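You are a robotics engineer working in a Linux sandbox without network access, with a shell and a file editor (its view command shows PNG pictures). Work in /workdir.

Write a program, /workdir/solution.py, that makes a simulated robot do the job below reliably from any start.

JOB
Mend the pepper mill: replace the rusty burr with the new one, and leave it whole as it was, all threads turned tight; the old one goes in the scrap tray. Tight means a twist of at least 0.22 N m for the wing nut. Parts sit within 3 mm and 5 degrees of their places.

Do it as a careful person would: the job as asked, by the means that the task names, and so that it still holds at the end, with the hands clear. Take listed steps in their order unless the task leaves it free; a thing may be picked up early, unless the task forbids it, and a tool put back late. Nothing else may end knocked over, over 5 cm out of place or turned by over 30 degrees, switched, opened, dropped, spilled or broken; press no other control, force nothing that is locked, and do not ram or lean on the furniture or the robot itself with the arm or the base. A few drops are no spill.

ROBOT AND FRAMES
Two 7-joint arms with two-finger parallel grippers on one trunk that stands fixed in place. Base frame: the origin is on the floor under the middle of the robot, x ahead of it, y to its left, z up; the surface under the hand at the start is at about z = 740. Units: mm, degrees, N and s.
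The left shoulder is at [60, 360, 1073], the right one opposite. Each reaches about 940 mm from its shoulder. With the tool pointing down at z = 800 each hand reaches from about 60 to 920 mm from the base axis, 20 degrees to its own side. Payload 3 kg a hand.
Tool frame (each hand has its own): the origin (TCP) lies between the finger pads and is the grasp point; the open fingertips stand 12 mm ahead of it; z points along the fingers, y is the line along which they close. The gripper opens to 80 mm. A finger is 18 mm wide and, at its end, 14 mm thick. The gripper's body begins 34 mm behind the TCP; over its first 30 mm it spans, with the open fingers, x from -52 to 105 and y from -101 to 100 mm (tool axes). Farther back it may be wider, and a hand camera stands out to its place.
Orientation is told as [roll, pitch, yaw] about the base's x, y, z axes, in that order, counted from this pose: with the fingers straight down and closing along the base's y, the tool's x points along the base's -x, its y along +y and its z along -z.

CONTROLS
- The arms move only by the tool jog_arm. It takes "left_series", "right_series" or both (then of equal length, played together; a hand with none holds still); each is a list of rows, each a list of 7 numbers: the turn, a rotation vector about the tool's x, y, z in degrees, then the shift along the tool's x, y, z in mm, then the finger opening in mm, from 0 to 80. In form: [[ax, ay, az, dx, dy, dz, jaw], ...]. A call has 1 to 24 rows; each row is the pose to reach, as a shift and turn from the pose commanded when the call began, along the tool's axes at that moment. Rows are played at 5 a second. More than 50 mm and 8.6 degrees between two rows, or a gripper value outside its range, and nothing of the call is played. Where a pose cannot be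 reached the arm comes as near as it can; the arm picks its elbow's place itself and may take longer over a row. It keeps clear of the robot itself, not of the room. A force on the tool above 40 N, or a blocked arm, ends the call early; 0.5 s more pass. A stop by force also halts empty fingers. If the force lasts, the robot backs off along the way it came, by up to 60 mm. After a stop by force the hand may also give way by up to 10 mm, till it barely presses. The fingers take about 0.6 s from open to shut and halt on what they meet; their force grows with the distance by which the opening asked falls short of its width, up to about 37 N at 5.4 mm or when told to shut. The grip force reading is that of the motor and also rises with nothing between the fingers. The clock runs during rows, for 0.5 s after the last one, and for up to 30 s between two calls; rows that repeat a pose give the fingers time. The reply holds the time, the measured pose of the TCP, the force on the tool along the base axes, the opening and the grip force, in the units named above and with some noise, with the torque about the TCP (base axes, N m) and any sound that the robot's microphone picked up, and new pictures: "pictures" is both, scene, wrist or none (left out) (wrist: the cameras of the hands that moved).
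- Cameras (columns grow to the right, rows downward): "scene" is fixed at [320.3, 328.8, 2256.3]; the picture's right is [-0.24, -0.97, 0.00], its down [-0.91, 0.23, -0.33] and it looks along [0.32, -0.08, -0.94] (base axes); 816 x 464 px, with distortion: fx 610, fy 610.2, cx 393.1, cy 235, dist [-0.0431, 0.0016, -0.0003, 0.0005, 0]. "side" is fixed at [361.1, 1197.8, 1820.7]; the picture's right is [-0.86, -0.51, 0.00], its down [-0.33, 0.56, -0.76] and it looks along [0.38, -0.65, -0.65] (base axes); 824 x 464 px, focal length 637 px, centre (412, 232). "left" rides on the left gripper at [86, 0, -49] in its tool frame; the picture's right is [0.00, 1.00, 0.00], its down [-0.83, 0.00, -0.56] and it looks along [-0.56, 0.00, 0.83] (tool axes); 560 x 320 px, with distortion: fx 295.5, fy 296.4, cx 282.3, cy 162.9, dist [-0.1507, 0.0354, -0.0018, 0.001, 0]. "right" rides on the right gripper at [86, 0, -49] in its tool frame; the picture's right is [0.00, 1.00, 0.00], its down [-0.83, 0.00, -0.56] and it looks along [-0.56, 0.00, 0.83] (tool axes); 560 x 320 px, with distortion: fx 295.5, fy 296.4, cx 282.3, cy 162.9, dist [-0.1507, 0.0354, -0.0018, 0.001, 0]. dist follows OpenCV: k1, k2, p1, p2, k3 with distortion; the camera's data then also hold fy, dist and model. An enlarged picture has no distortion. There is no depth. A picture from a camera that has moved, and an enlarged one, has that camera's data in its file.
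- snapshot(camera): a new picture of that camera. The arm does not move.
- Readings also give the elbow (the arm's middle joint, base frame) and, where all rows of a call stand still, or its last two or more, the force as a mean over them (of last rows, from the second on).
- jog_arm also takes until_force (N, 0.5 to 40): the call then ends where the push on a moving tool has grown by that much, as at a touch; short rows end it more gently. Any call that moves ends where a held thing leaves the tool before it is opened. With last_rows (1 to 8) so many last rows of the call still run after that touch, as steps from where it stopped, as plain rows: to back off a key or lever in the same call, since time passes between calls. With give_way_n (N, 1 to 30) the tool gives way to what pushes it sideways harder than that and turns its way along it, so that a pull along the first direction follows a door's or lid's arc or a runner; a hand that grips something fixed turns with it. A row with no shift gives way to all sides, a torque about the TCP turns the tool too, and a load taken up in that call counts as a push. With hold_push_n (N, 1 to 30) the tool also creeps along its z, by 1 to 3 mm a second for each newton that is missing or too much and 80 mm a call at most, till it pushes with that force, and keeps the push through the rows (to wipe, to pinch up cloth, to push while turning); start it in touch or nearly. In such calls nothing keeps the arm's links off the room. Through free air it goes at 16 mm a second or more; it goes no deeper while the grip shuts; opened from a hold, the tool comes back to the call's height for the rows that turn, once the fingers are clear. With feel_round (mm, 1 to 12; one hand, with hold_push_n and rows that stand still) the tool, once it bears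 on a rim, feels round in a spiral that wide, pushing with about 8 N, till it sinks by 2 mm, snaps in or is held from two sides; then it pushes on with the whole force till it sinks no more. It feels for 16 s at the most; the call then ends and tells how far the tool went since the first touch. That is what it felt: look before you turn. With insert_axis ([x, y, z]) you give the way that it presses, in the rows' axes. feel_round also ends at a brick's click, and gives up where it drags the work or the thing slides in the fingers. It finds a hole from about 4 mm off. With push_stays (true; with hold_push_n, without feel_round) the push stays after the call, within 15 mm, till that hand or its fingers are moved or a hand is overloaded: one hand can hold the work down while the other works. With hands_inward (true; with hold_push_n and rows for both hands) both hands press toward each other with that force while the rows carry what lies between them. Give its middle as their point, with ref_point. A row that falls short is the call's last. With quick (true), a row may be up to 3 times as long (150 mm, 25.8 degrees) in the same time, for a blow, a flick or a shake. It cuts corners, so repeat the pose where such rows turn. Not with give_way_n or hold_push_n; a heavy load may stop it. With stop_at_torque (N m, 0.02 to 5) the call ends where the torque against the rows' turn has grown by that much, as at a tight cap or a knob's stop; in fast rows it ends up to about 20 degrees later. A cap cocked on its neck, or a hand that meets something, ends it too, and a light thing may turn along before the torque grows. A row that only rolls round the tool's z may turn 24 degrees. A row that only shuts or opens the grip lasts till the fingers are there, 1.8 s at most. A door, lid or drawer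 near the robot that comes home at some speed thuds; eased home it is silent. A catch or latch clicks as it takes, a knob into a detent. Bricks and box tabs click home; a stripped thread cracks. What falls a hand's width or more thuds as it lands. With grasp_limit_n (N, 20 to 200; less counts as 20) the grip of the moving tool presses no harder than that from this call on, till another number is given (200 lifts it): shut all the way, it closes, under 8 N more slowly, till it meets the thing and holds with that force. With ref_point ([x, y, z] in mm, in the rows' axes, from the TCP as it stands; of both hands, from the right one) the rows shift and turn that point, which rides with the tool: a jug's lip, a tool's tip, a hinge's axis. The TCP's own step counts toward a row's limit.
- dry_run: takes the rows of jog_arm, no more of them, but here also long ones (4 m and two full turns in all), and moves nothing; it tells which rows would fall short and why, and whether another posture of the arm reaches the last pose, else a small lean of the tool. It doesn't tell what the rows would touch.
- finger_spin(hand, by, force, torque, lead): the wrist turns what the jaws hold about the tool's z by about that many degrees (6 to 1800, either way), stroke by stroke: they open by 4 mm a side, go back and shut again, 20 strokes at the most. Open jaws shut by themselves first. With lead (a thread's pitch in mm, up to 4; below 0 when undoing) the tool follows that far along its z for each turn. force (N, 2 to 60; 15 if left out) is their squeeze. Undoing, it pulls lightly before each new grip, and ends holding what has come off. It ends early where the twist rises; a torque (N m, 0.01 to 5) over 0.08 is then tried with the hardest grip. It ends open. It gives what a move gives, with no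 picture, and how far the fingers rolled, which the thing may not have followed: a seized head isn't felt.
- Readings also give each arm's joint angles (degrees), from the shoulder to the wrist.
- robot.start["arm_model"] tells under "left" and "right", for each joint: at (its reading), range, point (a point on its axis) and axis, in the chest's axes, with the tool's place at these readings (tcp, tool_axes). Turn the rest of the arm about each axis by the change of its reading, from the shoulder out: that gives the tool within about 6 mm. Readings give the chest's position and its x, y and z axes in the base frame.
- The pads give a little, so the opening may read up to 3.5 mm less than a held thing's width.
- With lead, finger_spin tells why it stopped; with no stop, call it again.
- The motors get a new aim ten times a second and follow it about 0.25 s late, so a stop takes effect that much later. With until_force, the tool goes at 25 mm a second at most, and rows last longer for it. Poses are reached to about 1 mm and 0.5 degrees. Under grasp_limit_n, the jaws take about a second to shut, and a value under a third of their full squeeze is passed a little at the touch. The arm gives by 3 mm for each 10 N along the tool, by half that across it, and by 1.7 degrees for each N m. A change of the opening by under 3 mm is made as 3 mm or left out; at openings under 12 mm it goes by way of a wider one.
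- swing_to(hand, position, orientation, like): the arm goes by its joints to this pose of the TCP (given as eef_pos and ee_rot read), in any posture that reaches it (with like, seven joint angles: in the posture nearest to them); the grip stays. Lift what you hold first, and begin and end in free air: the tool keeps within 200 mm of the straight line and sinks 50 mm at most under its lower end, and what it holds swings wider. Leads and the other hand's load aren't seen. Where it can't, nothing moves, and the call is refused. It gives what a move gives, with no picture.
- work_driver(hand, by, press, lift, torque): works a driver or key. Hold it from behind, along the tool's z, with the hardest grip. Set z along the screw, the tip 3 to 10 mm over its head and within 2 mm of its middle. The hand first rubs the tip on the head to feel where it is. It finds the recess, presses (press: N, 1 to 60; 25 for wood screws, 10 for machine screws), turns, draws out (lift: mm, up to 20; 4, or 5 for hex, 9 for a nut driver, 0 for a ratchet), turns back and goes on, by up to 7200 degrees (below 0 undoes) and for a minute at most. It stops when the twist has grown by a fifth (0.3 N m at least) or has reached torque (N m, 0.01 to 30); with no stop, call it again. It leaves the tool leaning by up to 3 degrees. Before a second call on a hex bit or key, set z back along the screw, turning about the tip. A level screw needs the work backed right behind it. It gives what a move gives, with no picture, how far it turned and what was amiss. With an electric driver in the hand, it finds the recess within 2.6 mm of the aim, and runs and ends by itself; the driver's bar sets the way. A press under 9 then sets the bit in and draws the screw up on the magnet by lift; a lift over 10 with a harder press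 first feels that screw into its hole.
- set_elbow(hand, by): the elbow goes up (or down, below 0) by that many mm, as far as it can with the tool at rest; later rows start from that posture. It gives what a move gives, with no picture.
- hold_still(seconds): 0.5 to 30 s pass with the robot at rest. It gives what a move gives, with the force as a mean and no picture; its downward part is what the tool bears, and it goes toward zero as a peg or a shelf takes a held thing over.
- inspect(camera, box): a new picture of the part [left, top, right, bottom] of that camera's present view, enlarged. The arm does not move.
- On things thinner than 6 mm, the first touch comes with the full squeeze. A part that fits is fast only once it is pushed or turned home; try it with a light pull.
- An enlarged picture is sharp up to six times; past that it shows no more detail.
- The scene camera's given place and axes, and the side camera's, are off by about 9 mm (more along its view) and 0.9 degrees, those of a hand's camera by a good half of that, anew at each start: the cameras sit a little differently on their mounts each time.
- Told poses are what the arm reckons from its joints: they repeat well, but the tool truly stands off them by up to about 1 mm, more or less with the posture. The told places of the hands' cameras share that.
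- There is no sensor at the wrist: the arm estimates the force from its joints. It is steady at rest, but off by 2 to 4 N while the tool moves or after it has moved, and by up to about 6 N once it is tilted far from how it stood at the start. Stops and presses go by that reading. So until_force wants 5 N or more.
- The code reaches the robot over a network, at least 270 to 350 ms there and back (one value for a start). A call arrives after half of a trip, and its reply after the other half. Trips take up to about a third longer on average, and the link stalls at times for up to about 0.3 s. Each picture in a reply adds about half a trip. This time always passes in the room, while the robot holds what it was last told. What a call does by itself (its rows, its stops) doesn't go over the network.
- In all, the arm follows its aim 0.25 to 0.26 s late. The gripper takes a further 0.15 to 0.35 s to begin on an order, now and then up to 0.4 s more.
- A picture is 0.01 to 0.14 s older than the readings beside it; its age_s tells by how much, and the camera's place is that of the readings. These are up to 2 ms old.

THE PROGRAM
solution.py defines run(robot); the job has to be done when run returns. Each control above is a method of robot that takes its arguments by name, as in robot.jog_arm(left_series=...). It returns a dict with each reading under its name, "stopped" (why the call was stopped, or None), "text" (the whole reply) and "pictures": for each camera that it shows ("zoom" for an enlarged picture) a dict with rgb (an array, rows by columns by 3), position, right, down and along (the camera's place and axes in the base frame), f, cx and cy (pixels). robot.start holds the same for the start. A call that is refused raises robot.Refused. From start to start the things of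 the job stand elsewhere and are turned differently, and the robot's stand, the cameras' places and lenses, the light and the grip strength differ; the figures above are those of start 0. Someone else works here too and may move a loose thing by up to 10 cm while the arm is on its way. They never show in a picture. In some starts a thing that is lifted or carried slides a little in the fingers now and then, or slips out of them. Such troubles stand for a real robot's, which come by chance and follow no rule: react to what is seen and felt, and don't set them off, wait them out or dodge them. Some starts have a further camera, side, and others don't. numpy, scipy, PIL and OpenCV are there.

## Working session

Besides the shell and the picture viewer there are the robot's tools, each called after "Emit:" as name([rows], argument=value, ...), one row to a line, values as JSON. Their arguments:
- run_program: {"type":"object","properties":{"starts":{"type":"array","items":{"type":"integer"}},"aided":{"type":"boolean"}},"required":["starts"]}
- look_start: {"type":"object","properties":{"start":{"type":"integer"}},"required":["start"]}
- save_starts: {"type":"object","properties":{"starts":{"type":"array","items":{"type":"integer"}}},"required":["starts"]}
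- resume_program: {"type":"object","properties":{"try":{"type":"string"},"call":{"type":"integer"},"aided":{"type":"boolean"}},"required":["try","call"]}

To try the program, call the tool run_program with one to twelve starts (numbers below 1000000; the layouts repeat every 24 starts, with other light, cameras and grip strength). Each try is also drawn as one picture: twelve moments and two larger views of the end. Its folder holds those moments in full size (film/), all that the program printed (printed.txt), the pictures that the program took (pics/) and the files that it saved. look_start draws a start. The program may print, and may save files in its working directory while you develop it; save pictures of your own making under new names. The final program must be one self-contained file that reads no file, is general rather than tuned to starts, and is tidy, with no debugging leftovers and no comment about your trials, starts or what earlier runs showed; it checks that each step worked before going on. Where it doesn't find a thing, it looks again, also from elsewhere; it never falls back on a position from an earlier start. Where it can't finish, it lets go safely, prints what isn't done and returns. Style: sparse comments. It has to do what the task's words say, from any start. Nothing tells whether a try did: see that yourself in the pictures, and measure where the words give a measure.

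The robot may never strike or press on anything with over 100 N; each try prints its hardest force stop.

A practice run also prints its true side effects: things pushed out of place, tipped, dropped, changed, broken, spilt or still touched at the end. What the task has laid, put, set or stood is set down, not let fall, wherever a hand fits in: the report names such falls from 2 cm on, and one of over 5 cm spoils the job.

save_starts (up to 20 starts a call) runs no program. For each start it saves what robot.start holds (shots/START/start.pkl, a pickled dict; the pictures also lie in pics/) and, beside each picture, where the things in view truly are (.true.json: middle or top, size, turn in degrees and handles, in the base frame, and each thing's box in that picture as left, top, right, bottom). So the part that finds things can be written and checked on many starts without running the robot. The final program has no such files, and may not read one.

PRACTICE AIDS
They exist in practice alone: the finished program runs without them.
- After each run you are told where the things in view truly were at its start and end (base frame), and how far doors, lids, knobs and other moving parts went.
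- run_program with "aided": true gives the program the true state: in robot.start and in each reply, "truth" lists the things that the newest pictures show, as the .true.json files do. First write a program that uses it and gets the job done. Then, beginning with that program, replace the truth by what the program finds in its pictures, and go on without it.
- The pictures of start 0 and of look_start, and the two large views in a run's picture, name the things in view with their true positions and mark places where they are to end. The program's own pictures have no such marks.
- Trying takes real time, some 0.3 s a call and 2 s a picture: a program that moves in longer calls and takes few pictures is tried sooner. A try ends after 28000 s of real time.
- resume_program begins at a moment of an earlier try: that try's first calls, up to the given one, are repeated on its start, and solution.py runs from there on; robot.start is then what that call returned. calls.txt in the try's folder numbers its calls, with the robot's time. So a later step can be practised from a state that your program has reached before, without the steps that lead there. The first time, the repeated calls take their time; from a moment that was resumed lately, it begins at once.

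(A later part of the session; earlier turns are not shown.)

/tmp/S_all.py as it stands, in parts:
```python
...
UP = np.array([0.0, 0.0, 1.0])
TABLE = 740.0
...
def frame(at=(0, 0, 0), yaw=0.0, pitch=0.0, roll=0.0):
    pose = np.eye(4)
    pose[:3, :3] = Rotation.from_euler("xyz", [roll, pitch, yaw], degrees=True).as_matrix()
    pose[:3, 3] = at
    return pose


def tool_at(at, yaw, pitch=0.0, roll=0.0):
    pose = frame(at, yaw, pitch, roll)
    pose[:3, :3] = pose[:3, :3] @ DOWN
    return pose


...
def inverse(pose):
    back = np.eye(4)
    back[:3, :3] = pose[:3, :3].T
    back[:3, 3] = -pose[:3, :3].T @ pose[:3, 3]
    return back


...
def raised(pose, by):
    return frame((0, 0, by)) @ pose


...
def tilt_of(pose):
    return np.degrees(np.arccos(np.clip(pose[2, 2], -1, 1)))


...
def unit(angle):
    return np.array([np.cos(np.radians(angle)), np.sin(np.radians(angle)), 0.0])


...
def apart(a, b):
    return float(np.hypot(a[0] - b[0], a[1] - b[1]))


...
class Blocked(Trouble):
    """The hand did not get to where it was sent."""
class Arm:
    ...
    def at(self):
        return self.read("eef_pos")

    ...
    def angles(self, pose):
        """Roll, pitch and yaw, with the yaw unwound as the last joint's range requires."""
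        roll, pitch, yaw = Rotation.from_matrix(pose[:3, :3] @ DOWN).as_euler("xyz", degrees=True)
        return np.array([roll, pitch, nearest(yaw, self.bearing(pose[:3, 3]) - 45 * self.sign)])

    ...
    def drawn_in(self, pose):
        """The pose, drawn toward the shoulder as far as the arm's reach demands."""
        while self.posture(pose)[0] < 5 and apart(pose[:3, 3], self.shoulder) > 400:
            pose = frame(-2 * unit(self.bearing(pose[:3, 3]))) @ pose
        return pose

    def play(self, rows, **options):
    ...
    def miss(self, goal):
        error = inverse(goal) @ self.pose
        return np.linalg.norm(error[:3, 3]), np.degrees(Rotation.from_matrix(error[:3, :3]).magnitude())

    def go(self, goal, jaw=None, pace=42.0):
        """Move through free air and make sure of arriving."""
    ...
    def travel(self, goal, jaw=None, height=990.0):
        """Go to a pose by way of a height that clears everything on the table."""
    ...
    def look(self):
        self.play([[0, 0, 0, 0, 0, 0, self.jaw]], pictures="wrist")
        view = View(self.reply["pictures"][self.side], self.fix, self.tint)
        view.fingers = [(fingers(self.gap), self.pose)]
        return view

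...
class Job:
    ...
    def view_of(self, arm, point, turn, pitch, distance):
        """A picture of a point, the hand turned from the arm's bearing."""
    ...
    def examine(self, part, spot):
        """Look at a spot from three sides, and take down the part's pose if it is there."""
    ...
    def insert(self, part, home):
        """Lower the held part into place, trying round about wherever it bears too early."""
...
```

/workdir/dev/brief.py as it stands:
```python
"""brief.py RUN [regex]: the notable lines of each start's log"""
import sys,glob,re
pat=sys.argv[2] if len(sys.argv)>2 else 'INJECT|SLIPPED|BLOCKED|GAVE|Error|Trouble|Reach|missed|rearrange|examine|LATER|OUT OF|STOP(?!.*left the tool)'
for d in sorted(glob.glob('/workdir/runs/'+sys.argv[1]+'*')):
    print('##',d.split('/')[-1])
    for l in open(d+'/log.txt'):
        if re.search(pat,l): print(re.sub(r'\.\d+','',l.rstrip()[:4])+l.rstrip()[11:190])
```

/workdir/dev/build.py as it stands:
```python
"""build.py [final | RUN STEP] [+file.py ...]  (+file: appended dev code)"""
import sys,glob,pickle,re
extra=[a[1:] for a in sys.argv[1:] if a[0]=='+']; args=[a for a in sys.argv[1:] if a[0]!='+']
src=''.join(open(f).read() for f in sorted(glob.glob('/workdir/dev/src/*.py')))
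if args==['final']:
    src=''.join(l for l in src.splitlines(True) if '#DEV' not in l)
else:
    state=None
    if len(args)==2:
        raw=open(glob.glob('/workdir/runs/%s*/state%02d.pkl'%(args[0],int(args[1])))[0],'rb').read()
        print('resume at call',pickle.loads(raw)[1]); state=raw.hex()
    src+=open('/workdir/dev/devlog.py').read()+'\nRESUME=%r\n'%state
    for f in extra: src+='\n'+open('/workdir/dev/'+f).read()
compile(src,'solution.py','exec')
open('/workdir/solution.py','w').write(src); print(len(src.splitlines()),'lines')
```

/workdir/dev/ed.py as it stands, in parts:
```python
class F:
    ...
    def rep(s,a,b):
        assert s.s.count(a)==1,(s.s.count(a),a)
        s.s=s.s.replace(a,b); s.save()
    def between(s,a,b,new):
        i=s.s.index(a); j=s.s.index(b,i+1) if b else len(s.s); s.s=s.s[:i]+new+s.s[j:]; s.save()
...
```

```bash
cd /workdir && cat dev/ed.py && cp -r dev/src dev/src_v2 && python - <<'E'
import sys; sys.path.insert(0,'dev')
from ed import F
a=F('30')
a.between('    def move(self, goal','    def miss(self, goal)','''    def course(self, start, goal, pace):
        """The straight way between two poses, as legs with a pose for each row that ease in and out."""
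        first, way = self.angles(start), goal[:3, 3] - start[:3, 3]
        turn = self.angles(goal) - first
        span = max(np.linalg.norm(way) / pace, np.hypot(abs(turn[0]) + abs(turn[2]), turn[1]) / 7.8)
        legs = int(span // 20) + 1
        speeds = np.ones(max(int(np.ceil(span / legs + (span > 1))), 1))
        speeds[[0, -1]] = 0.5
        shares = (np.arange(legs)[:, None] + np.cumsum(speeds) / speeds.sum()) / legs
        return [[tool_at(start[:3, 3] + share * way, *(first + share * turn)[::-1]) for share in leg] for leg in shares]

    def move(self, goal, jaw=None, pace=42.0, rest=0, via=(), **options):
        """Go to a pose in straight lines. Returns why the move was stopped, if it was."""
        stops = [self.pose, *via, goal]
        legs = [leg for start, end in zip(stops, stops[1:]) for leg in self.course(start, end, pace)]
        stopped = None
        while legs and not stopped:
            poses = legs.pop(0)
            while legs and len(poses) + len(legs[0]) < 23:
                poses = poses + poses[-1:] + legs.pop(0)
            steps = inverse(self.pose) @ np.array(poses + poses[-1:] * rest)
            turns = Rotation.from_matrix(steps[:, :3, :3]).as_rotvec(degrees=True)
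            stopped = self.play([[*turn, *step[:3, 3], self.jaw if jaw is None else jaw]
                                 for turn, step in zip(turns, steps)], **options)
        return stopped

''')
a.between('    def go(self, goal','        if min(self.at[2], goal[2, 3])','''    def go(self, goal, jaw=None, height=0.0):
        """Move through free air, crossing over at a given height or higher, and make sure of arriving."""
        for _ in range(3):
            ends = (self.pose, goal) if apart(self.at, goal[:3, 3]) > 25 or self.miss(goal)[1] > 20 else ()
            via = [self.drawn_in(raised(end, height - end[2, 3])) for end in ends if end[2, 3] < height - 5]
            stopped = self.move(goal, jaw, via=via)
            far, turned_off = self.miss(goal)
            if far < 5 and turned_off < 3:
                return
            if stopped and "short" not in stopped:
                raise Blocked(f"the {self.side} hand was stopped on its way: {stopped}")
''')
a.between('    def travel(self','    def set_jaw','')
j=F('40')
j.rep('arm.travel(rest, height=1050)','arm.go(rest, height=ALOFT + 60)')
j.rep('''        arm.travel(pose)
        return arm.look()''','''        with suppress(Blocked):
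            arm.go(pose, height=ALOFT)
        return arm.look()''')
j.rep('''                    with suppress(Blocked):
                        pose = confirm(self.view_of(arm, place, 0, 0, 340))
                        if pose is not None:
                            return pose
''','''                    pose = confirm(self.view_of(arm, place, 0, 0, 340))
                    if pose is not None:
                        return pose
''')
j.rep('''                with suppress(Blocked):
                    if len(tried) < 16 and self.examine(part, spot):
                        return
''','''                if len(tried) < 16 and self.examine(part, spot):
                    return
''')
j.rep('arm.travel(arm.drawn_in(raised(tool, 25) @ frame(-35 * UP)), opening)','arm.go(arm.drawn_in(raised(tool, 25) @ frame(-35 * UP)), opening, ALOFT)')
j.rep('part.arm.travel(raised(goal, above), height','part.arm.go(raised(goal, above), height')
j.rep('arm.travel(raised(tool, 30), nut.opening','arm.go(raised(tool, 30), nut.opening')
j.rep('arm.travel(frame(60 * unit(along))','arm.go(frame(60 * unit(along))')
j.rep('LEAD = 1.25 / 360','ALOFT = TABLE + 250\nLEAD = 1.25 / 360')
j.rep('beside=(-20, 220)','beside=(-20, 185)')
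j.rep('''            if share > 0.35 and np.linalg.norm((pose - home)[:3, 3]) < 3.2 and tilt_of(pose) < 5 and not askew:''',
'''            placed = apart(pose[:3, 3], home[:3, 3]) < 3 and -7 < pose[2, 3] - home[2, 3] < 3
            if share > 0.35 and placed and tilt_of(pose) < 5 and not askew:''')
E
grep -n "travel" dev/src/*.py dev/*.py | grep -v src_v; grep -h "seated" runs/034*/log.txt | sed -E 's/^ *[0-9]+ +[0-9.]+ seated ([a-z ]+)\[[^]]*\] /\1/' | sort | awk '{printf "%s;",$0} END{print ""}' | sed -E 's/ \|[^]]*\]//g'
```

```text
class F:
    def __init__(s,name):
        import glob
        s.p=glob.glob('/workdir/dev/src/%s*.py'%name)[0] if name[0].isdigit() else '/workdir/dev/'+name
        s.s=open(s.p).read()
    def rep(s,a,b):
        assert s.s.count(a)==1,(s.s.count(a),a)
        s.s=s.s.replace(a,b); s.save()
    def between(s,a,b,new):
        i=s.s.index(a); j=s.s.index(b,i+1) if b else len(s.s); s.s=s.s[:i]+new+s.s[j:]; s.save()
    def save(s): open(s.p,'w').write(s.s)
dev/expA.py:9:            arm.travel(tool_at((680, 450, 740 + 25 + max(0, -pitch - 25) * 1.7 + max(0, pitch - 48)), yaw, pitch), 40, height=880)
dev/expA.py:26:    arm.travel(tool_at((700, 450, 900), 0, 5))
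dev/x1.py:18:        arm.travel(tool_at(nut.home[:3, 3] + 45 * UP, yaw), 44, height=950)
bridge 0.68 [0.9 -0.1 -0.9;bridge 0.72 [-0.1 0.2 -0.5;bridge 0.78 [-0.0 -0.1 -0.0;bridge 0.81 [0.2 -0.2 -0.0;bridge 0.82 [-0.4 0.1 -0.1;bridge 0.86 [-0.5 0.3 0.2;bridge 0.90 [0.5 -0.3 -0.1;crank 0.89 [0.3 -0.1 1.5;crank 0.89 [0.6 -0.7 0.5;crank 0.90 [-0.1 -0.1 1.4;crank 0.90 [0.3 -0.2 1.0;crank 0.90 [0.6 -0.4 1.4;crank 0.92 [-0.0 -0.3 0.5;crank 0.92 [-0.3 0.0 1.3;hopper 0.82 [0.2 -0.6 -0.6;hopper 0.91 [0.1 0.2 0.2;hopper 0.92 [-0.3 -0.1 0.1;hopper 0.92 [-0.5 -0.3 0.3;hopper 0.92 [0.5 0.2 0.3;hopper 0.93 [0.4 -0.0 0.5;hopper 0.95 [0.4 0.3 -0.5;new burr 0.60 [0.6 0.0 -2.4;new burr 0.69 [0.2 -0.1 -3.1;new burr 0.72 [-0.1 -0.1 -2.7;new burr 0.72 [0.2 -0.1 -3.4;new burr 0.73 [-0.0 -0.1 -2.4;new burr 0.73 [-0.3 -0.3 -1.9;new burr 0.79 [0.3 -0.1 -2.7;new burr 0.80 [0.2 0.2 -2.3;wing nut 0.47 [-0.2 0.0 -1.5;wing nut 0.51 [0.0 -0.1 -1.9;wing nut 0.58 [-0.2 0.0 -1.9;wing nut 0.58 [0.2 0.0 -1.4;wing nut 0.59 [-0.0 0.1 -0.0;wing nut 0.64 [-0.0 -0.0 -1.4;wing nut 0.64 [-0.0 0.2 0.1;wing nut 0.64 [-0.3 0.0 -1.3;wing nut 0.65 [-0.1 -0.1 -1.2;wing nut 0.68 [-0.0 -0.2 -0.4;wing nut 0.72 [-0.0 0.1 -0.3;wing nut 0.73 [-0.0 0.1 -0.5;wing nut 0.74 [-0.5 -0.1 -1.0;wing nut 0.85 [0.2 -0.1 -0.5;
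```

```bash
cd /workdir && python dev/build.py +inject.py
```

```text
1672 lines
```

Emit:
run_program(starts=[0,2,3,4,5,10,11,12], aided=true)

```text
start 0: the program ran to its end; ended at 1380 s after 590 calls; force stops 0; side effects: none; picture: runs/035_start0/film.png
truly, at the start (base frame, mm): burr middle [716.0, -80.0, 813.0], turned -107.0 degrees; green hopper middle [800.0, 120.0, 840.0], turned -90.0 degrees; red bridge middle [800.0, 120.0, 883.0], turned -90.0 degrees; crank middle [833.0, 101.0, 927.0], turned -30.0 degrees; wing nut middle [800.0, 180.0, 892.0], turned -90.0 degrees; wing nut middle [800.0, 60.0, 892.0], turned -90.0 degrees; rusty burr middle [800.0, 120.0, 861.0], turned -90.0 degrees; scrap tray top [820.0, -195.0, 744.0], turned -90.0 degrees; spindle block middle [716.0, -80.0, 750.0], turned -107.0 degrees; scrap tray middle [820.0, -195.0, 754.0], turned -90.0 degrees
truly, at the end (base frame, mm): burr middle [800.0, 120.0, 861.0], turned -90.0 degrees; green hopper middle [801.0, 119.0, 840.0], turned -85.0 degrees; red bridge middle [801.0, 119.0, 883.0], turned -90.0 degrees; crank middle [834.0, 100.0, 927.0], turned -30.0 degrees; wing nut middle [800.0, 180.0, 893.0], turned -44.0 degrees; wing nut middle [800.0, 60.0, 892.0], turned -179.0 degrees; rusty burr middle [818.0, -194.0, 757.0], turned -86.0 degrees; scrap tray top [820.0, -195.0, 744.0], turned -90.0 degrees
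The mill is mended.

start 2: the program ran to its end; ended at 720 s after 283 calls; force stops 0; side effects: none; picture: runs/035_start2/film.png
truly, at the start (base frame, mm): burr middle [637.0, -27.0, 813.0], turned -95.0 degrees; green hopper middle [800.0, 120.0, 840.0], turned -90.0 degrees; red bridge middle [800.0, 120.0, 883.0], turned -90.0 degrees; crank middle [833.0, 101.0, 927.0], turned -30.0 degrees; wing nut middle [800.0, 180.0, 892.0], turned -90.0 degrees; wing nut middle [800.0, 60.0, 892.0], turned -90.0 degrees; rusty burr middle [800.0, 120.0, 861.0], turned -90.0 degrees; scrap tray top [820.0, -195.0, 744.0], turned -90.0 degrees; spindle block middle [637.0, -27.0, 750.0], turned -95.0 degrees
truly, at the end (base frame, mm): burr middle [800.0, 120.0, 861.0], turned -79.0 degrees; green hopper middle [780.0, 445.0, 772.0], turned -66.0 degrees; red bridge middle [630.0, 248.0, 751.0], turned -90.0 degrees; crank middle [728.0, 328.0, 754.0], turned 10.0 degrees; wing nut middle [639.0, 469.0, 750.0], turned 19.0 degrees; wing nut middle [639.0, 390.0, 750.0], turned 14.0 degrees; rusty burr middle [818.0, -200.0, 757.0], turned 91.0 degrees; scrap tray top [820.0, -195.0, 744.0], turned -90.0 degrees
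Stopped: row 1 steps farther than a row can; nothing moved. Not done: put in the new burr; put on the hopper; put on the bridge; screw on the first wing nut; screw on the second wing nut; tighten both wing nuts fully; put on the crank.

start 3: the program ran to its end; ended at 1348 s after 588 calls; force stops 0; side effects: mill old burr was dropped, not set down; picture: runs/035_start3/film.png
truly, at the start (base frame, mm): burr middle [681.0, -22.0, 813.0], turned -75.0 degrees; green hopper middle [800.0, 120.0, 840.0], turned -90.0 degrees; red bridge middle [800.0, 120.0, 883.0], turned -90.0 degrees; crank middle [833.0, 101.0, 927.0], turned -30.0 degrees; wing nut middle [800.0, 180.0, 892.0], turned -90.0 degrees; wing nut middle [800.0, 60.0, 892.0], turned -90.0 degrees; rusty burr middle [800.0, 120.0, 861.0], turned -90.0 degrees; scrap tray top [820.0, -195.0, 744.0], turned -90.0 degrees
truly, at the end (base frame, mm): burr middle [801.0, 119.0, 861.0], turned -86.0 degrees; green hopper middle [801.0, 119.0, 840.0], turned -92.0 degrees; red bridge middle [801.0, 119.0, 883.0], turned -90.0 degrees; crank middle [835.0, 102.0, 927.0], turned -27.0 degrees; wing nut middle [800.0, 180.0, 893.0], turned 169.0 degrees; wing nut middle [800.0, 60.0, 892.0], turned 174.0 degrees; rusty burr middle [830.0, -196.0, 756.0], turned 84.0 degrees; scrap tray top [829.0, -195.0, 744.0], turned -92.0 degrees
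The mill is mended.

start 4: the program ran to its end; ended at 1264 s after 530 calls; force stops 0; side effects: none; picture: runs/035_start4/film.png
truly, at the start (base frame, mm): burr middle [662.0, -29.0, 813.0], turned -118.0 degrees; green hopper middle [800.0, 120.0, 840.0], turned -90.0 degrees; red bridge middle [800.0, 120.0, 883.0], turned -90.0 degrees; crank middle [833.0, 101.0, 927.0], turned -30.0 degrees; wing nut middle [800.0, 180.0, 892.0], turned -90.0 degrees; wing nut middle [800.0, 60.0, 892.0], turned -90.0 degrees; rusty burr middle [800.0, 120.0, 861.0], turned -90.0 degrees; scrap tray top [820.0, -195.0, 744.0], turned -90.0 degrees; spindle block middle [662.0, -29.0, 750.0], turned -118.0 degrees; scrap tray middle [820.0, -195.0, 754.0], turned -90.0 degrees
truly, at the end (base frame, mm): burr middle [801.0, 119.0, 861.0], turned -145.0 degrees; green hopper middle [801.0, 119.0, 840.0], turned -76.0 degrees; red bridge middle [801.0, 119.0, 883.0], turned -90.0 degrees; crank middle [835.0, 103.0, 927.0], turned -26.0 degrees; wing nut middle [800.0, 180.0, 893.0], turned -169.0 degrees; wing nut middle [800.0, 60.0, 892.0], turned 152.0 degrees; rusty burr middle [820.0, -196.0, 757.0], turned 91.0 degrees; scrap tray top [820.0, -195.0, 744.0], turned -90.0 degrees
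Stopped: row 1 steps farther than a row can; nothing moved. Not done: put on the crank.

start 5: the program ran to its end; ended at 443 s after 159 calls; force stops 0; side effects: none; picture: runs/035_start5/film.png
truly, at the start (base frame, mm): burr middle [751.0, -54.0, 813.0], turned -115.0 degrees; green hopper middle [800.0, 120.0, 840.0], turned -90.0 degrees; red bridge middle [800.0, 120.0, 883.0], turned -90.0 degrees; crank middle [833.0, 101.0, 927.0], turned -30.0 degrees; wing nut middle [800.0, 180.0, 892.0], turned -90.0 degrees; wing nut middle [800.0, 60.0, 892.0], turned -90.0 degrees; rusty burr middle [800.0, 120.0, 861.0], turned -90.0 degrees; scrap tray top [820.0, -195.0, 744.0], turned -90.0 degrees; spindle block middle [751.0, -54.0, 750.0], turned -115.0 degrees
truly, at the end (base frame, mm): burr middle [751.0, -54.0, 813.0], turned -115.0 degrees; green hopper middle [800.0, 120.0, 840.0], turned -90.0 degrees; red bridge middle [800.0, 120.0, 883.0], turned -90.0 degrees; crank middle [701.0, 570.0, 757.0], turned 28.0 degrees; wing nut middle [641.0, 469.0, 750.0], turned 38.0 degrees; wing nut middle [784.0, 116.0, 847.0], turned 117.0 degrees; rusty burr middle [800.0, 120.0, 861.0], turned -89.0 degrees; scrap tray top [820.0, -195.0, 744.0], turned -90.0 degrees
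Stopped: row 1 steps farther than a row can; nothing moved. Not done: take off the second wing nut; take off the bridge; take off the hopper; clear the base; lay the rusty burr in the tray; put in the new burr; put on the hopper; put on the bridge; screw on the first wing nut; screw on the second wing nut; tighten both wing nuts fully; put on the crank.

start 10: the program ran to its end; ended at 1447 s after 613 calls; force stops 0; side effects: mill old burr was dropped, not set down; picture: runs/035_start10/film.png
truly, at the start (base frame, mm): burr middle [643.0, -37.0, 813.0], turned -74.0 degrees; green hopper middle [800.0, 120.0, 840.0], turned -90.0 degrees; red bridge middle [800.0, 120.0, 883.0], turned -90.0 degrees; crank middle [833.0, 101.0, 927.0], turned -30.0 degrees; wing nut middle [800.0, 180.0, 892.0], turned -90.0 degrees; wing nut middle [800.0, 60.0, 892.0], turned -90.0 degrees; rusty burr middle [800.0, 120.0, 861.0], turned -90.0 degrees; scrap tray top [820.0, -195.0, 744.0], turned -90.0 degrees
truly, at the end (base frame, mm): burr middle [800.0, 119.0, 861.0], turned -89.0 degrees; green hopper middle [801.0, 119.0, 840.0], turned -86.0 degrees; red bridge middle [801.0, 119.0, 883.0], turned -90.0 degrees; crank middle [834.0, 101.0, 927.0], turned -29.0 degrees; wing nut middle [800.0, 180.0, 893.0], turned 84.0 degrees; wing nut middle [800.0, 60.0, 892.0], turned -141.0 degrees; rusty burr middle [820.0, -197.0, 756.0], turned 95.0 degrees; scrap tray top [819.0, -195.0, 744.0], turned -90.0 degrees
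The mill is mended.

start 11: the program ran to its end; ended at 1215 s after 473 calls; force stops 0; side effects: mill bridge was dropped, not set down; picture: runs/035_start11/film.png
truly, at the start (base frame, mm): burr middle [788.0, -58.0, 813.0], turned -112.0 degrees; green hopper middle [800.0, 120.0, 840.0], turned -90.0 degrees; red bridge middle [800.0, 120.0, 883.0], turned -90.0 degrees; crank middle [833.0, 101.0, 927.0], turned -30.0 degrees; wing nut middle [800.0, 180.0, 892.0], turned -90.0 degrees; wing nut middle [800.0, 60.0, 892.0], turned -90.0 degrees; rusty burr middle [800.0, 120.0, 861.0], turned -90.0 degrees; scrap tray top [820.0, -195.0, 744.0], turned -90.0 degrees; scrap tray middle [820.0, -195.0, 754.0], turned -90.0 degrees
truly, at the end (base frame, mm): burr middle [801.0, 120.0, 861.0], turned -114.0 degrees; green hopper middle [800.0, 120.0, 841.0], turned -78.0 degrees; red bridge middle [801.0, 119.0, 884.0], turned 90.0 degrees; crank middle [699.0, 571.0, 757.0], turned 27.0 degrees; wing nut middle [694.0, 586.0, 748.0], turned -29.0 degrees; wing nut middle [800.0, 60.0, 892.0], turned -115.0 degrees; rusty burr middle [820.0, -197.0, 757.0], turned 92.0 degrees; scrap tray top [820.0, -195.0, 744.0], turned -90.0 degrees
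Stopped: the wing nut lies where no hand can take it. Not done: screw on the second wing nut; tighten both wing nuts fully; put on the crank.

start 12: the program ran to its end; ended at 2967 s after 1197 calls; force stops 0; side effects: none; picture: runs/035_start12/film.png
truly, at the start (base frame, mm): burr middle [788.0, -50.0, 813.0], turned -59.0 degrees; green hopper middle [800.0, 120.0, 840.0], turned -90.0 degrees; red bridge middle [800.0, 120.0, 883.0], turned -90.0 degrees; crank middle [833.0, 101.0, 927.0], turned -30.0 degrees; wing nut middle [800.0, 180.0, 892.0], turned -90.0 degrees; wing nut middle [800.0, 60.0, 892.0], turned -90.0 degrees; rusty burr middle [800.0, 120.0, 861.0], turned -90.0 degrees; scrap tray top [820.0, -195.0, 744.0], turned -90.0 degrees
truly, at the end (base frame, mm): burr middle [800.0, 120.0, 861.0], turned -27.0 degrees; green hopper middle [801.0, 120.0, 840.0], turned -90.0 degrees; red bridge middle [801.0, 119.0, 883.0], turned -90.0 degrees; crank middle [915.0, 14.0, 754.0], turned 33.0 degrees; wing nut middle [800.0, 180.0, 893.0], turned 174.0 degrees; wing nut middle [800.0, 60.0, 892.0], turned -32.0 degrees; rusty burr middle [820.0, -197.0, 757.0], turned 91.0 degrees; scrap tray top [820.0, -195.0, 744.0], turned -90.0 degrees
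Stopped: the crank lies where no hand can take it. Not done: put on the crank.
```

```bash
cd /workdir && python dev/brief.py 035 | cut -c1-170; for s in 2 4 5; do grep -A22 "GAVE UP" runs/035_start$s/log.txt | grep -E "in [a-z_]+$" | awk '{printf "%s ",$NF}'; echo; n=$(grep "GAVE UP" runs/035_start$s/log.txt | awk '{print $1}'); awk -v n=$n '$1>=n-2 && $1<=n' runs/035_start$s/trace.txt | sed -E 's/F\[.*gap/gap/'; done
```

```text
## 035_start0
 171 INJECT hopper
 173 SLIPPED hopper [779.2 305.0 946.1 | -0.1 0.3 -76.1]
 182 examine hopper [782.3 303.7 740.5 | 0.3 -0.1 46.8] 0.90 1.00 [801.3 301.7 752.8] 0.31 740.40
 194 INJECT rusty burr
 196 SLIPPED rusty burr [787.7 60.2 935.6 | 0.3 7.3 4.0]
 204 examine rusty burr [740.7 88.7 802.3 | 40.8 -20.6 -136.5] 0.13 0.30 [799.7 119.4 839.3] 44.91 799.56
 212 examine rusty burr T[734.4 55.8 760.8 | -81.8 -29.5 -109.6] 0.77 0.97 [676.5  72.7 760.8] 97.12 738.81
 267 INJECT hopper
 269 SLIPPED hopper [783.9 302.1 855.6 | -0.1 -0.1 -73.1]
 278 examine hopper [753.6 278.8 741.0 | -0.1 -0.2 -109.7] 0.89 1.00 [768.2 273.3 753.1] 0.19 740.88
 287 INJECT hopper
 289 SLIPPED hopper [755.0 277.3 752.9 | 0.0 -0.1 -79.8]
 298 examine hopper [753.7 276.1 740.8 | -0.0 -0.0 -175.8] 0.89 0.99 [772.6 273.  752.8] 0.06 740.78
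 540 examine crank [742.9 600.3 740.2 | 0.0 -0.3 29.9] 0.80 0.95 [774.9 618.  753. ] 0.35 740.09
 550 INJECT crank
 552 SLIPPED crank [742.3 600.9 782.9 | 0.1 -0.1 30.0]
 565 examine crank [737.6 596.9 739.9 | 0.6 -0.2 29.8] 0.79 0.96 [769.6 614.9 754. ] 0.64 739.78
## 035_start10
 165 INJECT hopper
 167 SLIPPED hopper [800.0 121.6 831.9 | 0.0 0.5 -89.8]
 175 examine hopper [800.1 120.6 808.7 | -0.6 -0.3 -108.4] 0.83 0.92 [799.8 120.2 846.6] 0.67 808.39
 184 INJECT hopper
 186 SLIPPED hopper [800.1 120.2 842.8 | -0.6 -0.0 -93.5]
 194 examine hopper [799.2 121.0 808.9 | -0.4 0.3 -80.1] 0.83 0.93 [799.8 120.2 846.6] 0.53 808.63
 225 INJECT rusty burr
 227 SLIPPED rusty burr T[856.6 -196.3 878.2 | 0.0 -87.3 -179.7]
 237 examine rusty burr [851.0 -201.9 762.1 | 83.6 -28.1 -88.0] 0.69 0.88 [ 797.  -200.6  759.4] 84.40 744.67
 247 INJECT rusty burr
 249 SLIPPED rusty burr [841.1 -201.3 841.5 | -27.4 87.3 152.5]
 259 examine rusty burr [838.8 -201.0 761.4 | 82.2 -22.3 -86.7] 0.69 0.89 [ 785.3 -200.5  759.3] 82.80 744.41
 291 INJECT new burr
 293 SLIPPED new burr [681.4 2.6 920.3 | -0.1 -0.2 -20.1]
 302 examine new burr [765.3 197.3 786.5 | -3.1 43.7 -103.3] 0.16 0.24 [748.9 150.2 826.6] 43.77 784.16
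 309 examine new burr T[717.7 -127.5 765.3 | -81.2 11.2 122.3] 0.44 0.62 [773.3 -95.7 757.4] 98.66 739.54
 309 rearrange new burr T[717.7 -127.5 766.0 | -81.2 11.2 122.3] left T[764.5 -99.9 759.5 | 11.6 15.7 -144.6] 11.80 20
 338 examine new burr T[529.0 76.3 761.7 | 71.5 -64.6 -3.5] 0.53 0.84 [543.9 130.8 759.3] 97.83 737.92
## 035_start11
 131 INJECT wing nut
 133 SLIPPED wing nut [638.5 389.2 842.3 | -0.2 -0.1 13.1]
 143 examine wing nut [637.7 389.5 740.1 | -0.1 -0.1 19.2] 0.75 0.95 [636.7 389.8 745.2] 0.16 740.03
 155 INJECT bridge
 157 SLIPPED bridge [729.5 174.5 945.6 | 0.2 0.0 -90.6]
 166 examine bridge T[626.8 173.8 763.3 | -0.0 -0.1 85.0] 0.83 0.99 [627.2 175.6 762.5] 179.87 741.27
 178 SLIPPED hopper [799.0 119.4 870.6 | -0.1 0.3 -90.2]
 186 examine hopper [798.6 120.6 808.9 | 0.4 -0.2 72.0] 0.83 0.92 [799.2 120.  846.7] 0.49 808.63
 277 rearrange bridge T[626.8 173.8 762.4 | -0.0 -0.1 85.0] left T[629.3 202.7 766.2 | -0.0 60.0 85.0] 23.60 -60
 286 INJECT bridge
 288 SLIPPED bridge T[626.2 174.2 775.4 | 0.0 -0.0 85.1]
 298 examine bridge T[625.2 174.3 762.6 | 0.2 0.0 85.3] 0.85 0.99 [624.3 175.5 760.9] 179.82 740.61
 298 rearrange bridge T[625.2 174.3 762.4 | 0.2 0.0 85.3] left T[622.8 145.4 766.3 | -0.4 60.0 -95.0] 23.60 -60
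 311 INJECT bridge
 313 SLIPPED bridge [592.0 282.7 1006.2 | 0.0 -71.2 87.3]
 322 examine bridge [595.2 383.2 740.4 | -2.7 0.1 -92.2] 0.82 0.99 [590.5 379.7 761.1] 2.75 739.71
 322 rearrange bridge [595.2 383.2 740.4 | 0.0 0.0 -92.2] left T[595.2 383.2 764.4 | 0.0 0.0 -142.2] 23.70 0
 335 INJECT bridge
 337 SLIPPED bridge [616.8 297.5 945.3 | 0.3 -0.1 -62.3]
 346 examine bridge [619.3 300.5 740.7 | 0.2 -0.1 111.4] 0.83 0.98 [613.9 302.5 760.9] 0.25 740.53
 443 SLIPPED wing nut [670.7 411.6 946.2 | 0.1 -0.2 34.4]
 453 examine wing nut T[697.6 595.7 748.0 | -83.7 -18.2 -29.5] 0.70 0.61 [698.9 586.5 745. ] 95.95 738.89
 453 rearrange wing nut T[697.6 595.7 749.5 | -83.7 -18.2 -29.5] left T[687.7 580.7 756.5 | 0.0 40.0 -150.0] 33.38 -36
 459 BLOCKED wing nut the left hand cannot get to [668. 569. 808.]
 459 missed wing nut 47.00 T[670.3 566.9 934.0 | -1.4 39.2 -150.3] T[687.7 580.7 756.5 | 0.0 40.0 -150.0]
 471 examine wing nut T[697.4 595.7 748.5 | -83.5 -15.7 -29.2] 0.67 0.63 [700.1 583.4 745.2] 96.23 739.59
 471 OUT OF REACH the wing nut lies where no hand can take it
 471 GAVE UP Traceback (most recent call last):
    arrange(part, *self.any_pinch(part))
    utOfReach(f"the {part.name} lies where no hand can take it")
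<runOutOfReach: the wing nut lies where no hand can take it
## 035_start12
  41 INJECT crank
  43 SLIPPED crank [780.5 179.4 942.3 | 0.0 0.3 -22.2]
  51 examine crank T[816.6 99.4 864.1 | -64.2 -5.4 134.5] 0.13 0.17 [840.1  96.8 924.3] 115.66 833.09
  59 examine crank [892.5 -19.4 750.8 | -72.2 3.3 32.8] 0.80 0.86 [920.2  11.6 752.5] 72.18 739.39
 172 INJECT hopper
 174 SLIPPED hopper [800.3 120.1 878.6 | 0.1 -0.3 -90.1]
 182 examine hopper [799.9 120.1 808.1 | -0.1 -0.2 25.3] 0.83 0.93 [800.  119.9 847. ] 0.24 808.01
 304 missed wing nut 0.00 T[639.3 389.4 753.9 | 0.3 0.0 10.7] T[639.2 390.0 754.0 | 0.0 0.0 10.5]
 315 examine wing nut [565.0 422.7 740.6 | -0.4 0.1 -165.1] 0.73 0.97 [564.3 422.7 745.5] 0.40 740.58
 470 OUT OF REACH the crank lies where no hand can take it
 507 INJECT wing nut
 509 SLIPPED wing nut [640.5 469.7 943.8 | -0.4 0.1 20.6]
 519 examine wing nut [640.0 469.3 740.7 | -0.1 -0.3 -2.7] 0.76 0.96 [638.9 469.6 745.2] 0.31 740.68
 581 INJECT bridge
 583 SLIPPED bridge [799.8 119.7 945.0 | -0.0 -0.1 -90.3]
 590 examine bridge [800.5 119.7 872.3 | -0.5 0.0 -90.4] 0.80 0.67 [800.  119.9 879.1] 0.46 872.16
 597 INJECT bridge
 599 SLIPPED bridge [799.9 119.4 931.5 | -0.3 0.0 -90.3]
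 606 examine bridge [799.6 119.9 872.5 | -1.6 0.0 -90.2] 0.79 0.68 [800.  119.9 879.1] 1.57 872.09
 853 OUT OF REACH the crank lies where no hand can take it
1195 OUT OF REACH the crank lies where no hand can take it
1195 GAVE UP Traceback (most recent call last):
    arrange(part, *self.any_pinch(part))
    utOfReach(f"the {part.name} lies where no hand can take it")
<runOutOfReach: the crank lies where no hand can take it
## 035_start2
  42 INJECT crank
  44 SLIPPED crank [744.6 296.1 943.0 | -0.0 -0.2 -6.2]
  54 examine crank [692.1 304.9 752.4 | -72.8 3.3 10.2] 0.83 0.93 [731.8 321.3 754.5] 72.80 740.83
  91 INJECT wing nut
  93 SLIPPED wing nut [638.8 468.3 945.0 | -0.1 0.0 20.9]
 103 examine wing nut [638.7 468.4 740.0 | 0.5 -0.0 18.9] 0.76 0.99 [638.6 468.1 745.2] 0.53 739.93
 159 INJECT bridge
 161 SLIPPED bridge [630.2 249.2 800.0 | 0.2 -0.2 -91.0]
 170 examine bridge [628.1 247.7 741.7 | 4.5 0.1 89.4] 0.85 0.98 [624.4 249.5 761. ] 4.46 740.74
 225 INJECT new burr
 227 SLIPPED new burr [799.3 118.9 921.0 | -0.4 0.1 -10.2]
 234 examine new burr [799.4 119.1 791.0 | 0.2 0.0 -91.5] 0.15 0.70 [799.3 119.2 839.1] 0.20 791.02
 242 examine new burr [799.2 118.4 790.6 | 0.0 -0.3 -90.1] 0.15 0.73 [827.5 111.1 826.3] 0.31 790.55
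 248 examine new burr [799.7 118.2 791.3 | 0.4 -0.3 -92.8] 0.16 0.72 [744.3 113.2 828. ] 0.50 791.27
 256 examine new burr T[792.1 112.1 899.0 | -39.6 38.8 163.0] 0.21 0.19 [878.6 137.8 758.3] 126.94 812.99
 263 examine new burr [692.3 308.1 734.4 | -30.2 -2.7 -77.6] 0.11 0.30 [730.1 313.  762.5] 30.34 733.43
 271 examine new burr T[768.8 123.0 904.9 | -8.0 -50.0 5.6] 0.16 0.27 [833.9  53.3 826.3] 129.55 814.14
 277 examine new burr [641.6 26.8 757.6 | 89.8 40.0 -7.0] 0.05 0.17 [673.8 -27.8 762.8] 89.84 738.73
 280 GAVE UP Traceback (most recent call last):
    tried) < 16 and self.examine(part, spot):
  Fiution.py", line 991, in examine
## 035_start3
 188 INJECT rusty burr
 190 SLIPPED rusty burr [735.1 -174.6 945.9 | 0.2 37.4 -0.2]
 199 examine rusty burr T[781.3 -179.0 767.4 | 73.6 -60.9 -76.4] 0.72 0.96 [ 823.1 -180.1  765.4] 97.89 743.46
 199 rearrange rusty burr T[781.3 -179.0 765.3 | 73.6 -60.9 -76.4] right T[835.7 -179.8 763.7 | -1.9 -8.0 -0.3] 11.80 -12
 229 examine rusty burr T[638.1 -245.8 763.6 | 80.5 -30.3 15.5] 0.76 0.96 [ 626.9 -193.3  759.3] 98.16 739.13
 238 INJECT rusty burr
 243 INJECT rusty burr
 245 SLIPPED rusty burr T[852.6 -194.0 892.4 | 5.0 -87.1 174.8]
 255 examine rusty burr [819.5 -195.1 761.6 | -70.4 56.8 105.9] 0.75 0.97 [ 765.2 -193.3  759.9] 79.41 745.74
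 334 INJECT bridge
 336 SLIPPED bridge [630.7 250.5 820.1 | 0.2 -0.1 -90.6]
 345 examine bridge [630.8 250.2 741.1 | 1.2 -0.1 89.1] 0.83 0.97 [626.6 252.5 760.9] 1.18 740.74
## 035_start4
  87 INJECT wing nut
  89 SLIPPED wing nut [649.1 453.9 947.2 | 0.4 0.2 24.7]
  99 examine wing nut [650.0 455.1 739.9 | 0.3 -0.2 27.9] 0.75 0.95 [650.2 455.2 745.2] 0.30 739.88
 152 INJECT bridge
 154 SLIPPED bridge [630.2 250.4 842.2 | 0.1 -0.3 -91.0]
 163 examine bridge [628.5 251.0 740.8 | 0.5 -0.1 90.5] 0.84 0.97 [623.7 252.7 761. ] 0.53 740.46
 174 INJECT hopper
 176 SLIPPED hopper [800.1 120.1 831.1 | 0.2 -0.0 -90.3]
 184 examine hopper [800.2 120.7 808.7 | -0.4 0.2 -90.2] 0.84 0.89 [800.1 120.3 846.7] 0.44 808.50
 193 INJECT hopper
 195 SLIPPED hopper [799.8 120.5 933.0 | -0.3 0.2 -90.1]
 202 examine hopper [800.0 120.6 808.8 | 0.3 -0.4 56.9] 0.84 0.89 [800.1 120.3 846.7] 0.45 808.60
 527 GAVE UP Traceback (most recent call last):
## 035_start5
  89 SLIPPED wing nut [639.5 469.2 760.3 | 0.2 -0.1 20.5]
  99 examine wing nut [640.1 468.7 739.8 | -0.1 -0.3 -141.9] 0.77 0.96 [639.8 468.7 745.2] 0.37 739.74
 133 INJECT wing nut
 135 SLIPPED wing nut [769.0 115.8 944.4 | -0.2 0.0 66.6]
 144 examine wing nut T[784.7 106.6 851.1 | -36.1 -71.0 135.0] 0.51 0.00 [770.  120.9 877.1] 105.27 828.90
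 151 examine wing nut T[747.8 114.5 779.0 | -0.7 -9.4 94.2] 0.35 0.92 [740.2 117.1 781.6] 170.57 756.00
 156 GAVE UP Traceback (most recent call last):
handle mount carry go move play run 
278 710.0 jog_arm l [839.6, 113.5, 1082.6] [-0.4, 20.0, 171.7] gap 40.2  J[-138, -49, 138, 60, 30, 61, -182]
279 711.1 jog_arm l [839.6, 113.8, 1082.7] [-0.4, 20.0, 171.9] gap 40.2  J[-138, -49, 138, 60, 30, 61, -182]
280 714.8 jog_arm l [821.8, 175.6, 1053.3] [-0.3, 13.3, -107.4] gap 40.2  J[-150, -67, 128, 25, 34, 95, -99]
run mend put_on handle mount seated view_of go 
525 1254.2 jog_arm l [800.0, 103.4, 990.8] [-0.2, 0.1, 90.2] gap 44.7  J[-135, -70, 109, 46, 64, 91, 92]
526 1255.5 jog_arm l [800.1, 103.3, 990.8] [-0.2, 0.2, 90.0] gap 44.7  J[-135, -70, 109, 46, 64, 91, 92]
527 1258.7 jog_arm l [792.3, 106.8, 993.4] [0.0, 6.6, 21.5] gap 44.7  J[-148, -72, 117, 26, 62, 100, 31]
handle lay_aside set_down carry go move play 
154 431.9 jog_arm l [688.9, 17.0, 1059.5] [0.0, 5.1, 51.2] gap 44.4  J[-9, 46, 58, 72, -33, 81, 96]
155 432.9 jog_arm l [688.8, 17.0, 1059.2] [0.1, 5.1, 51.1] gap 44.4  J[-9, 46, 58, 72, -33, 81, 95]
156 437.0 jog_arm l [728.8, 48.1, 1067.8] [0.6, 9.8, -31.5] gap 44.4  J[14, 64, 51, 25, -45, 109, 1]
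```

```bash
cd /workdir && for s in 3 10; do awk '$1>=225 && $1<=292' runs/035_start$s/log.txt | grep -v -E "sighted|tray again|place for" | cut -c1-150; echo; done; awk '$1>=346 && $1<=380' runs/035_start11/log.txt | cut -c1-170;  awk '$1>=453 && $1<=460' runs/035_start11/trace.txt | sed -E 's/F\[.*gap/gap/'
```

```text
 229  561.6 examine rusty burr T[638.1 -245.8 763.6 | 80.5 -30.3 15.5] 0.76 0.96 [ 626.9 -193.3  759.3] 98.16 739.13
 229  561.6 grip rusty burr T[638.1 -245.8 765.9 | -34.3 -80.1 135.3] 15.35
 237  579.7 clasp rusty burr 11.30 T[625.8 -178.9 759.8 | -6.5 37.0 97.2] T[625.4 -179.3 759.8 | -6.7 37.1 97.4]
 238  580.7 INJECT rusty burr 
 242  590.1       truth rusty burr (762.0, -194.0, 919.0) 104.00 69 (870.0, 968.0)
 243  591.5 INJECT rusty burr 
 244  593.1 SOUND heard: thud
 245  595.0 SLIPPED rusty burr T[852.6 -194.0 892.4 | 5.0 -87.1 174.8]
 249  605.1       truth rusty burr (754.0, -194.0, 772.0) 96.00 80 (734.0, 810.0)
 249  605.1       truth scrap tray (829.0, -195.0, 754.0) -92.00 0 (740.0, 768.0)
 255  618.3 examine rusty burr [819.5 -195.1 761.6 | -70.4 56.8 105.9] 0.75 0.97 [ 765.2 -193.3  759.9] 79.41 745.74
 255  618.3 grip rusty burr [819.5 -195.1 761.6 | -8.7 79.3 170.5] 6.58
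 263  637.4 clasp rusty burr 11.60 T[754.7 -192.6 776.3 | -1.2 19.7 178.2] T[754.8 -192.9 776.4 | -1.4 19.4 178.4]
 266  642.0       truth rusty burr (771.0, -193.0, 929.0) 87.00 93 (899.0, 958.0)
 271  652.2 tray touch -1.80
 275  657.9       truth rusty burr (830.0, -196.0, 756.0) 84.00 97 (722.0, 791.0)
 275  657.9 ===== 8 put in the new burr
 275  657.9 grip new burr [683.0 -21.2 745.0 | 0.0 0.0 -19.5] 30.00
 285  684.4 clasp new burr 11.60 T[682.1 -21.0 848.9 | -0.0 -25.0 -19.8] T[682.3 -21.5 849.0 | 0.0 -25.0 -19.6]
 286  686.0 mount new burr [800.6 120.9 794.4 | 0.0 0.0 -9.9] 12.86
 288  691.3       truth burr (799.0, 121.0, 896.0) -65.00 0 (828.0, 964.0)
 288  691.3 hold new burr T[43.4 -0.1 93.9 | 0.0 24.9 -0.0] 0.36 [-0.5 0.1 -103.4 | 0.0 -0.2 180.0] [-0.5 0.3 -103.8 | 0.0 -0.2 180.0]

 225  557.9 INJECT rusty burr 
 226  559.5 SOUND heard: thud
 227  561.3 SLIPPED rusty burr T[856.6 -196.3 878.2 | 0.0 -87.3 -179.7]
 231  571.3       truth rusty burr (784.0, -201.0, 768.0) 85.00 84 (735.0, 800.0)
 237  584.6 examine rusty burr [851.0 -201.9 762.1 | 83.6 -28.1 -88.0] 0.69 0.88 [ 797.  -200.6  759.4] 84.40 744.67
 237  584.6 grip rusty burr [851.0 -201.9 762.1 | -17.1 84.1 161.8] 11.36
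 245  603.7 clasp rusty burr 11.70 T[785.4 -203.0 771.1 | -1.7 24.5 178.1] T[786.1 -202.7 771.2 | -1.7 24.5 178.2]
 247  606.7 INJECT rusty burr 
 248  608.5 SOUND heard: thud
 249  610.2 SLIPPED rusty burr [841.1 -201.3 841.5 | -27.4 87.3 152.5]
 253  620.6       truth rusty burr (772.0, -201.0, 769.0) 85.00 83 (734.0, 804.0)
 253  620.6       truth scrap tray (819.0, -195.0, 754.0) -90.00 0 (740.0, 768.0)
 259  633.9 examine rusty burr [838.8 -201.0 761.4 | 82.2 -22.3 -86.7] 0.69 0.89 [ 785.3 -200.5  759.3] 82.80 744.41
 259  633.9 grip rusty burr [838.8 -201.0 761.4 | -19.1 82.4 161.2] 11.55
 267  653.2 clasp rusty burr 11.70 T[773.6 -203.8 772.2 | -2.7 23.2 178.9] T[773.9 -203.1 772.2 | -2.5 23.0 179.1]
 270  657.7       truth rusty burr (761.0, -197.0, 929.0) 93.00 93 (900.0, 959.0)
 275  668.0 tray touch -2.90
 279  674.0       truth rusty burr (820.0, -197.0, 756.0) 95.00 97 (722.0, 791.0)
 279  674.0 ===== 8 put in the new burr
 279  674.0 grip new burr [642.6 -36.9 745.0 | 0.0 0.0 -23.4] 30.00
 289  698.6 clasp new burr 11.70 T[641.9 -36.9 849.3 | 0.1 -25.0 -23.8] T[642.2 -37.4 849.0 | 0.0 -25.0 -23.8]
 290  700.2 mount new burr [799.8 120.2 793.2 | 0.0 0.0 -9.9] 12.86
 291  702.7 INJECT new burr 
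 292  704.5 SOUND heard: thud

 346  845.8 examine bridge [619.3 300.5 740.7 | 0.2 -0.1 111.4] 0.83 0.98 [613.9 302.5 760.9] 0.25 740.53
 346  845.8 grip bridge [619.3 300.5 740.4 | 0.0 0.0 -68.6] 30.00
 348  852.4 sighted bridge [619.8 300.3 740.4 | 0.0 0.0 -68.6] 0.96 [619.3 300.5 740.4 | 0.0 0.0 -68.6]
 354  862.5 clasp bridge 23.80 T[619.5 300.0 766.0 | 0.2 0.1 -68.6] T[619.8 300.3 765.4 | 0.0 0.0 -68.6]
 355  864.2 mount bridge [799.2 120.0 872.4 | 0.0 0.0 -90.1] 2.00
 357  869.1       truth red bridge (800.0, 118.0, 951.0) 90.00 0 (940.0, 962.0)
 357  869.1 hold bridge T[-0.1 -0.7 25.3 | 0.7 -0.4 0.1] 0.97 [-0.1 0.8 -25.3 | -0.9 -0.4 179.9] [0.3 0.4 -25.1 | -0.3 -0.1 180.0]
 362  879.1 insert bridge -0.11 [0. 0. 0.] 0
 367  885.8       truth red bridge (800.0, 119.0, 883.0) 90.00 0 (872.0, 894.0)
 369  890.5 seated bridge [799.3 120.0 872.0 | -0.2 0.3 -90.2] 0.85 [0.0 0.1 -0.3 | -0.2 0.3 -0.2]
 369  890.5 ===== 11 screw on the first wing nut
 369  890.5 grip wing nut [637.7 389.5 740.4 | 0.0 0.0 19.2] 26.70
 371  895.8 sighted wing nut [636.9 389.5 740.4 | 0.0 0.0 19.5] 0.95 [637.7 389.5 740.4 | 0.0 0.0 19.2]
 377  905.9 clasp wing nut 16.20 T[637.3 389.5 753.1 | -0.1 0.0 19.8] T[636.9 389.5 753.7 | 0.0 0.0 19.5]
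 378  907.5 mount wing nut [799.1 60.0 882.4 | 0.0 0.0 77.9] 0
 380  913.4       truth wing nut (798.0, 60.0, 916.0) 77.00 0 (905.0, 926.0)
 380  913.4 hold wing nut T[-0.0 0.2 12.9 | -0.5 0.5 0.1] 0.92 [-0.1 -0.3 -12.9 | 0.7 0.4 179.9] [0.1 -0.0 -13.7 | 0.2 -0.1 180.0]
453 1111.7 jog_arm l [688.4, 604.4, 853.9] [0.1, 0.1, -60.3] gap 43.9  J[-153, -60, 119, 94, 58, 63, -112]
454 1136.8 jog_arm l [571.4, 457.3, 1078.8] [0.1, 15.1, 10.9] gap 43.9  J[-117, -54, 82, 106, 45, 100, -35]
455 1137.8 jog_arm l [571.5, 457.5, 1078.7] [0.0, 15.2, 10.7] gap 43.9  J[-118, -54, 82, 106, 45, 100, -35]
456 1141.4 jog_arm l [619.8, 512.6, 1034.0] [-0.1, 27.4, -69.4] gap 47.0  J[-117, -51, 94, 111, 26, 67, -101]
457 1145.7 jog_arm l [668.7, 569.1, 948.8] [-0.6, 40.0, -150.1] gap 47.0  J[-164, -24, 153, 126, 52, -7, -209]
458 1146.8 jog_arm l [669.3, 568.5, 941.6] [-0.8, 39.4, -150.2] gap 47.0  J[-164, -25, 153, 125, 52, -6, -208]
459 1147.9 jog_arm l [670.3, 566.9, 934.0] [-1.4, 39.2, -150.3] gap 47.0  J[-163, -26, 153, 125, 52, -7, -208]
460 1149.1 jog_arm l [669.9, 567.6, 934.1] [-1.4, 39.2, -150.2] gap 47.0  J[-163, -26, 153, 125, 52, -7, -208]
```

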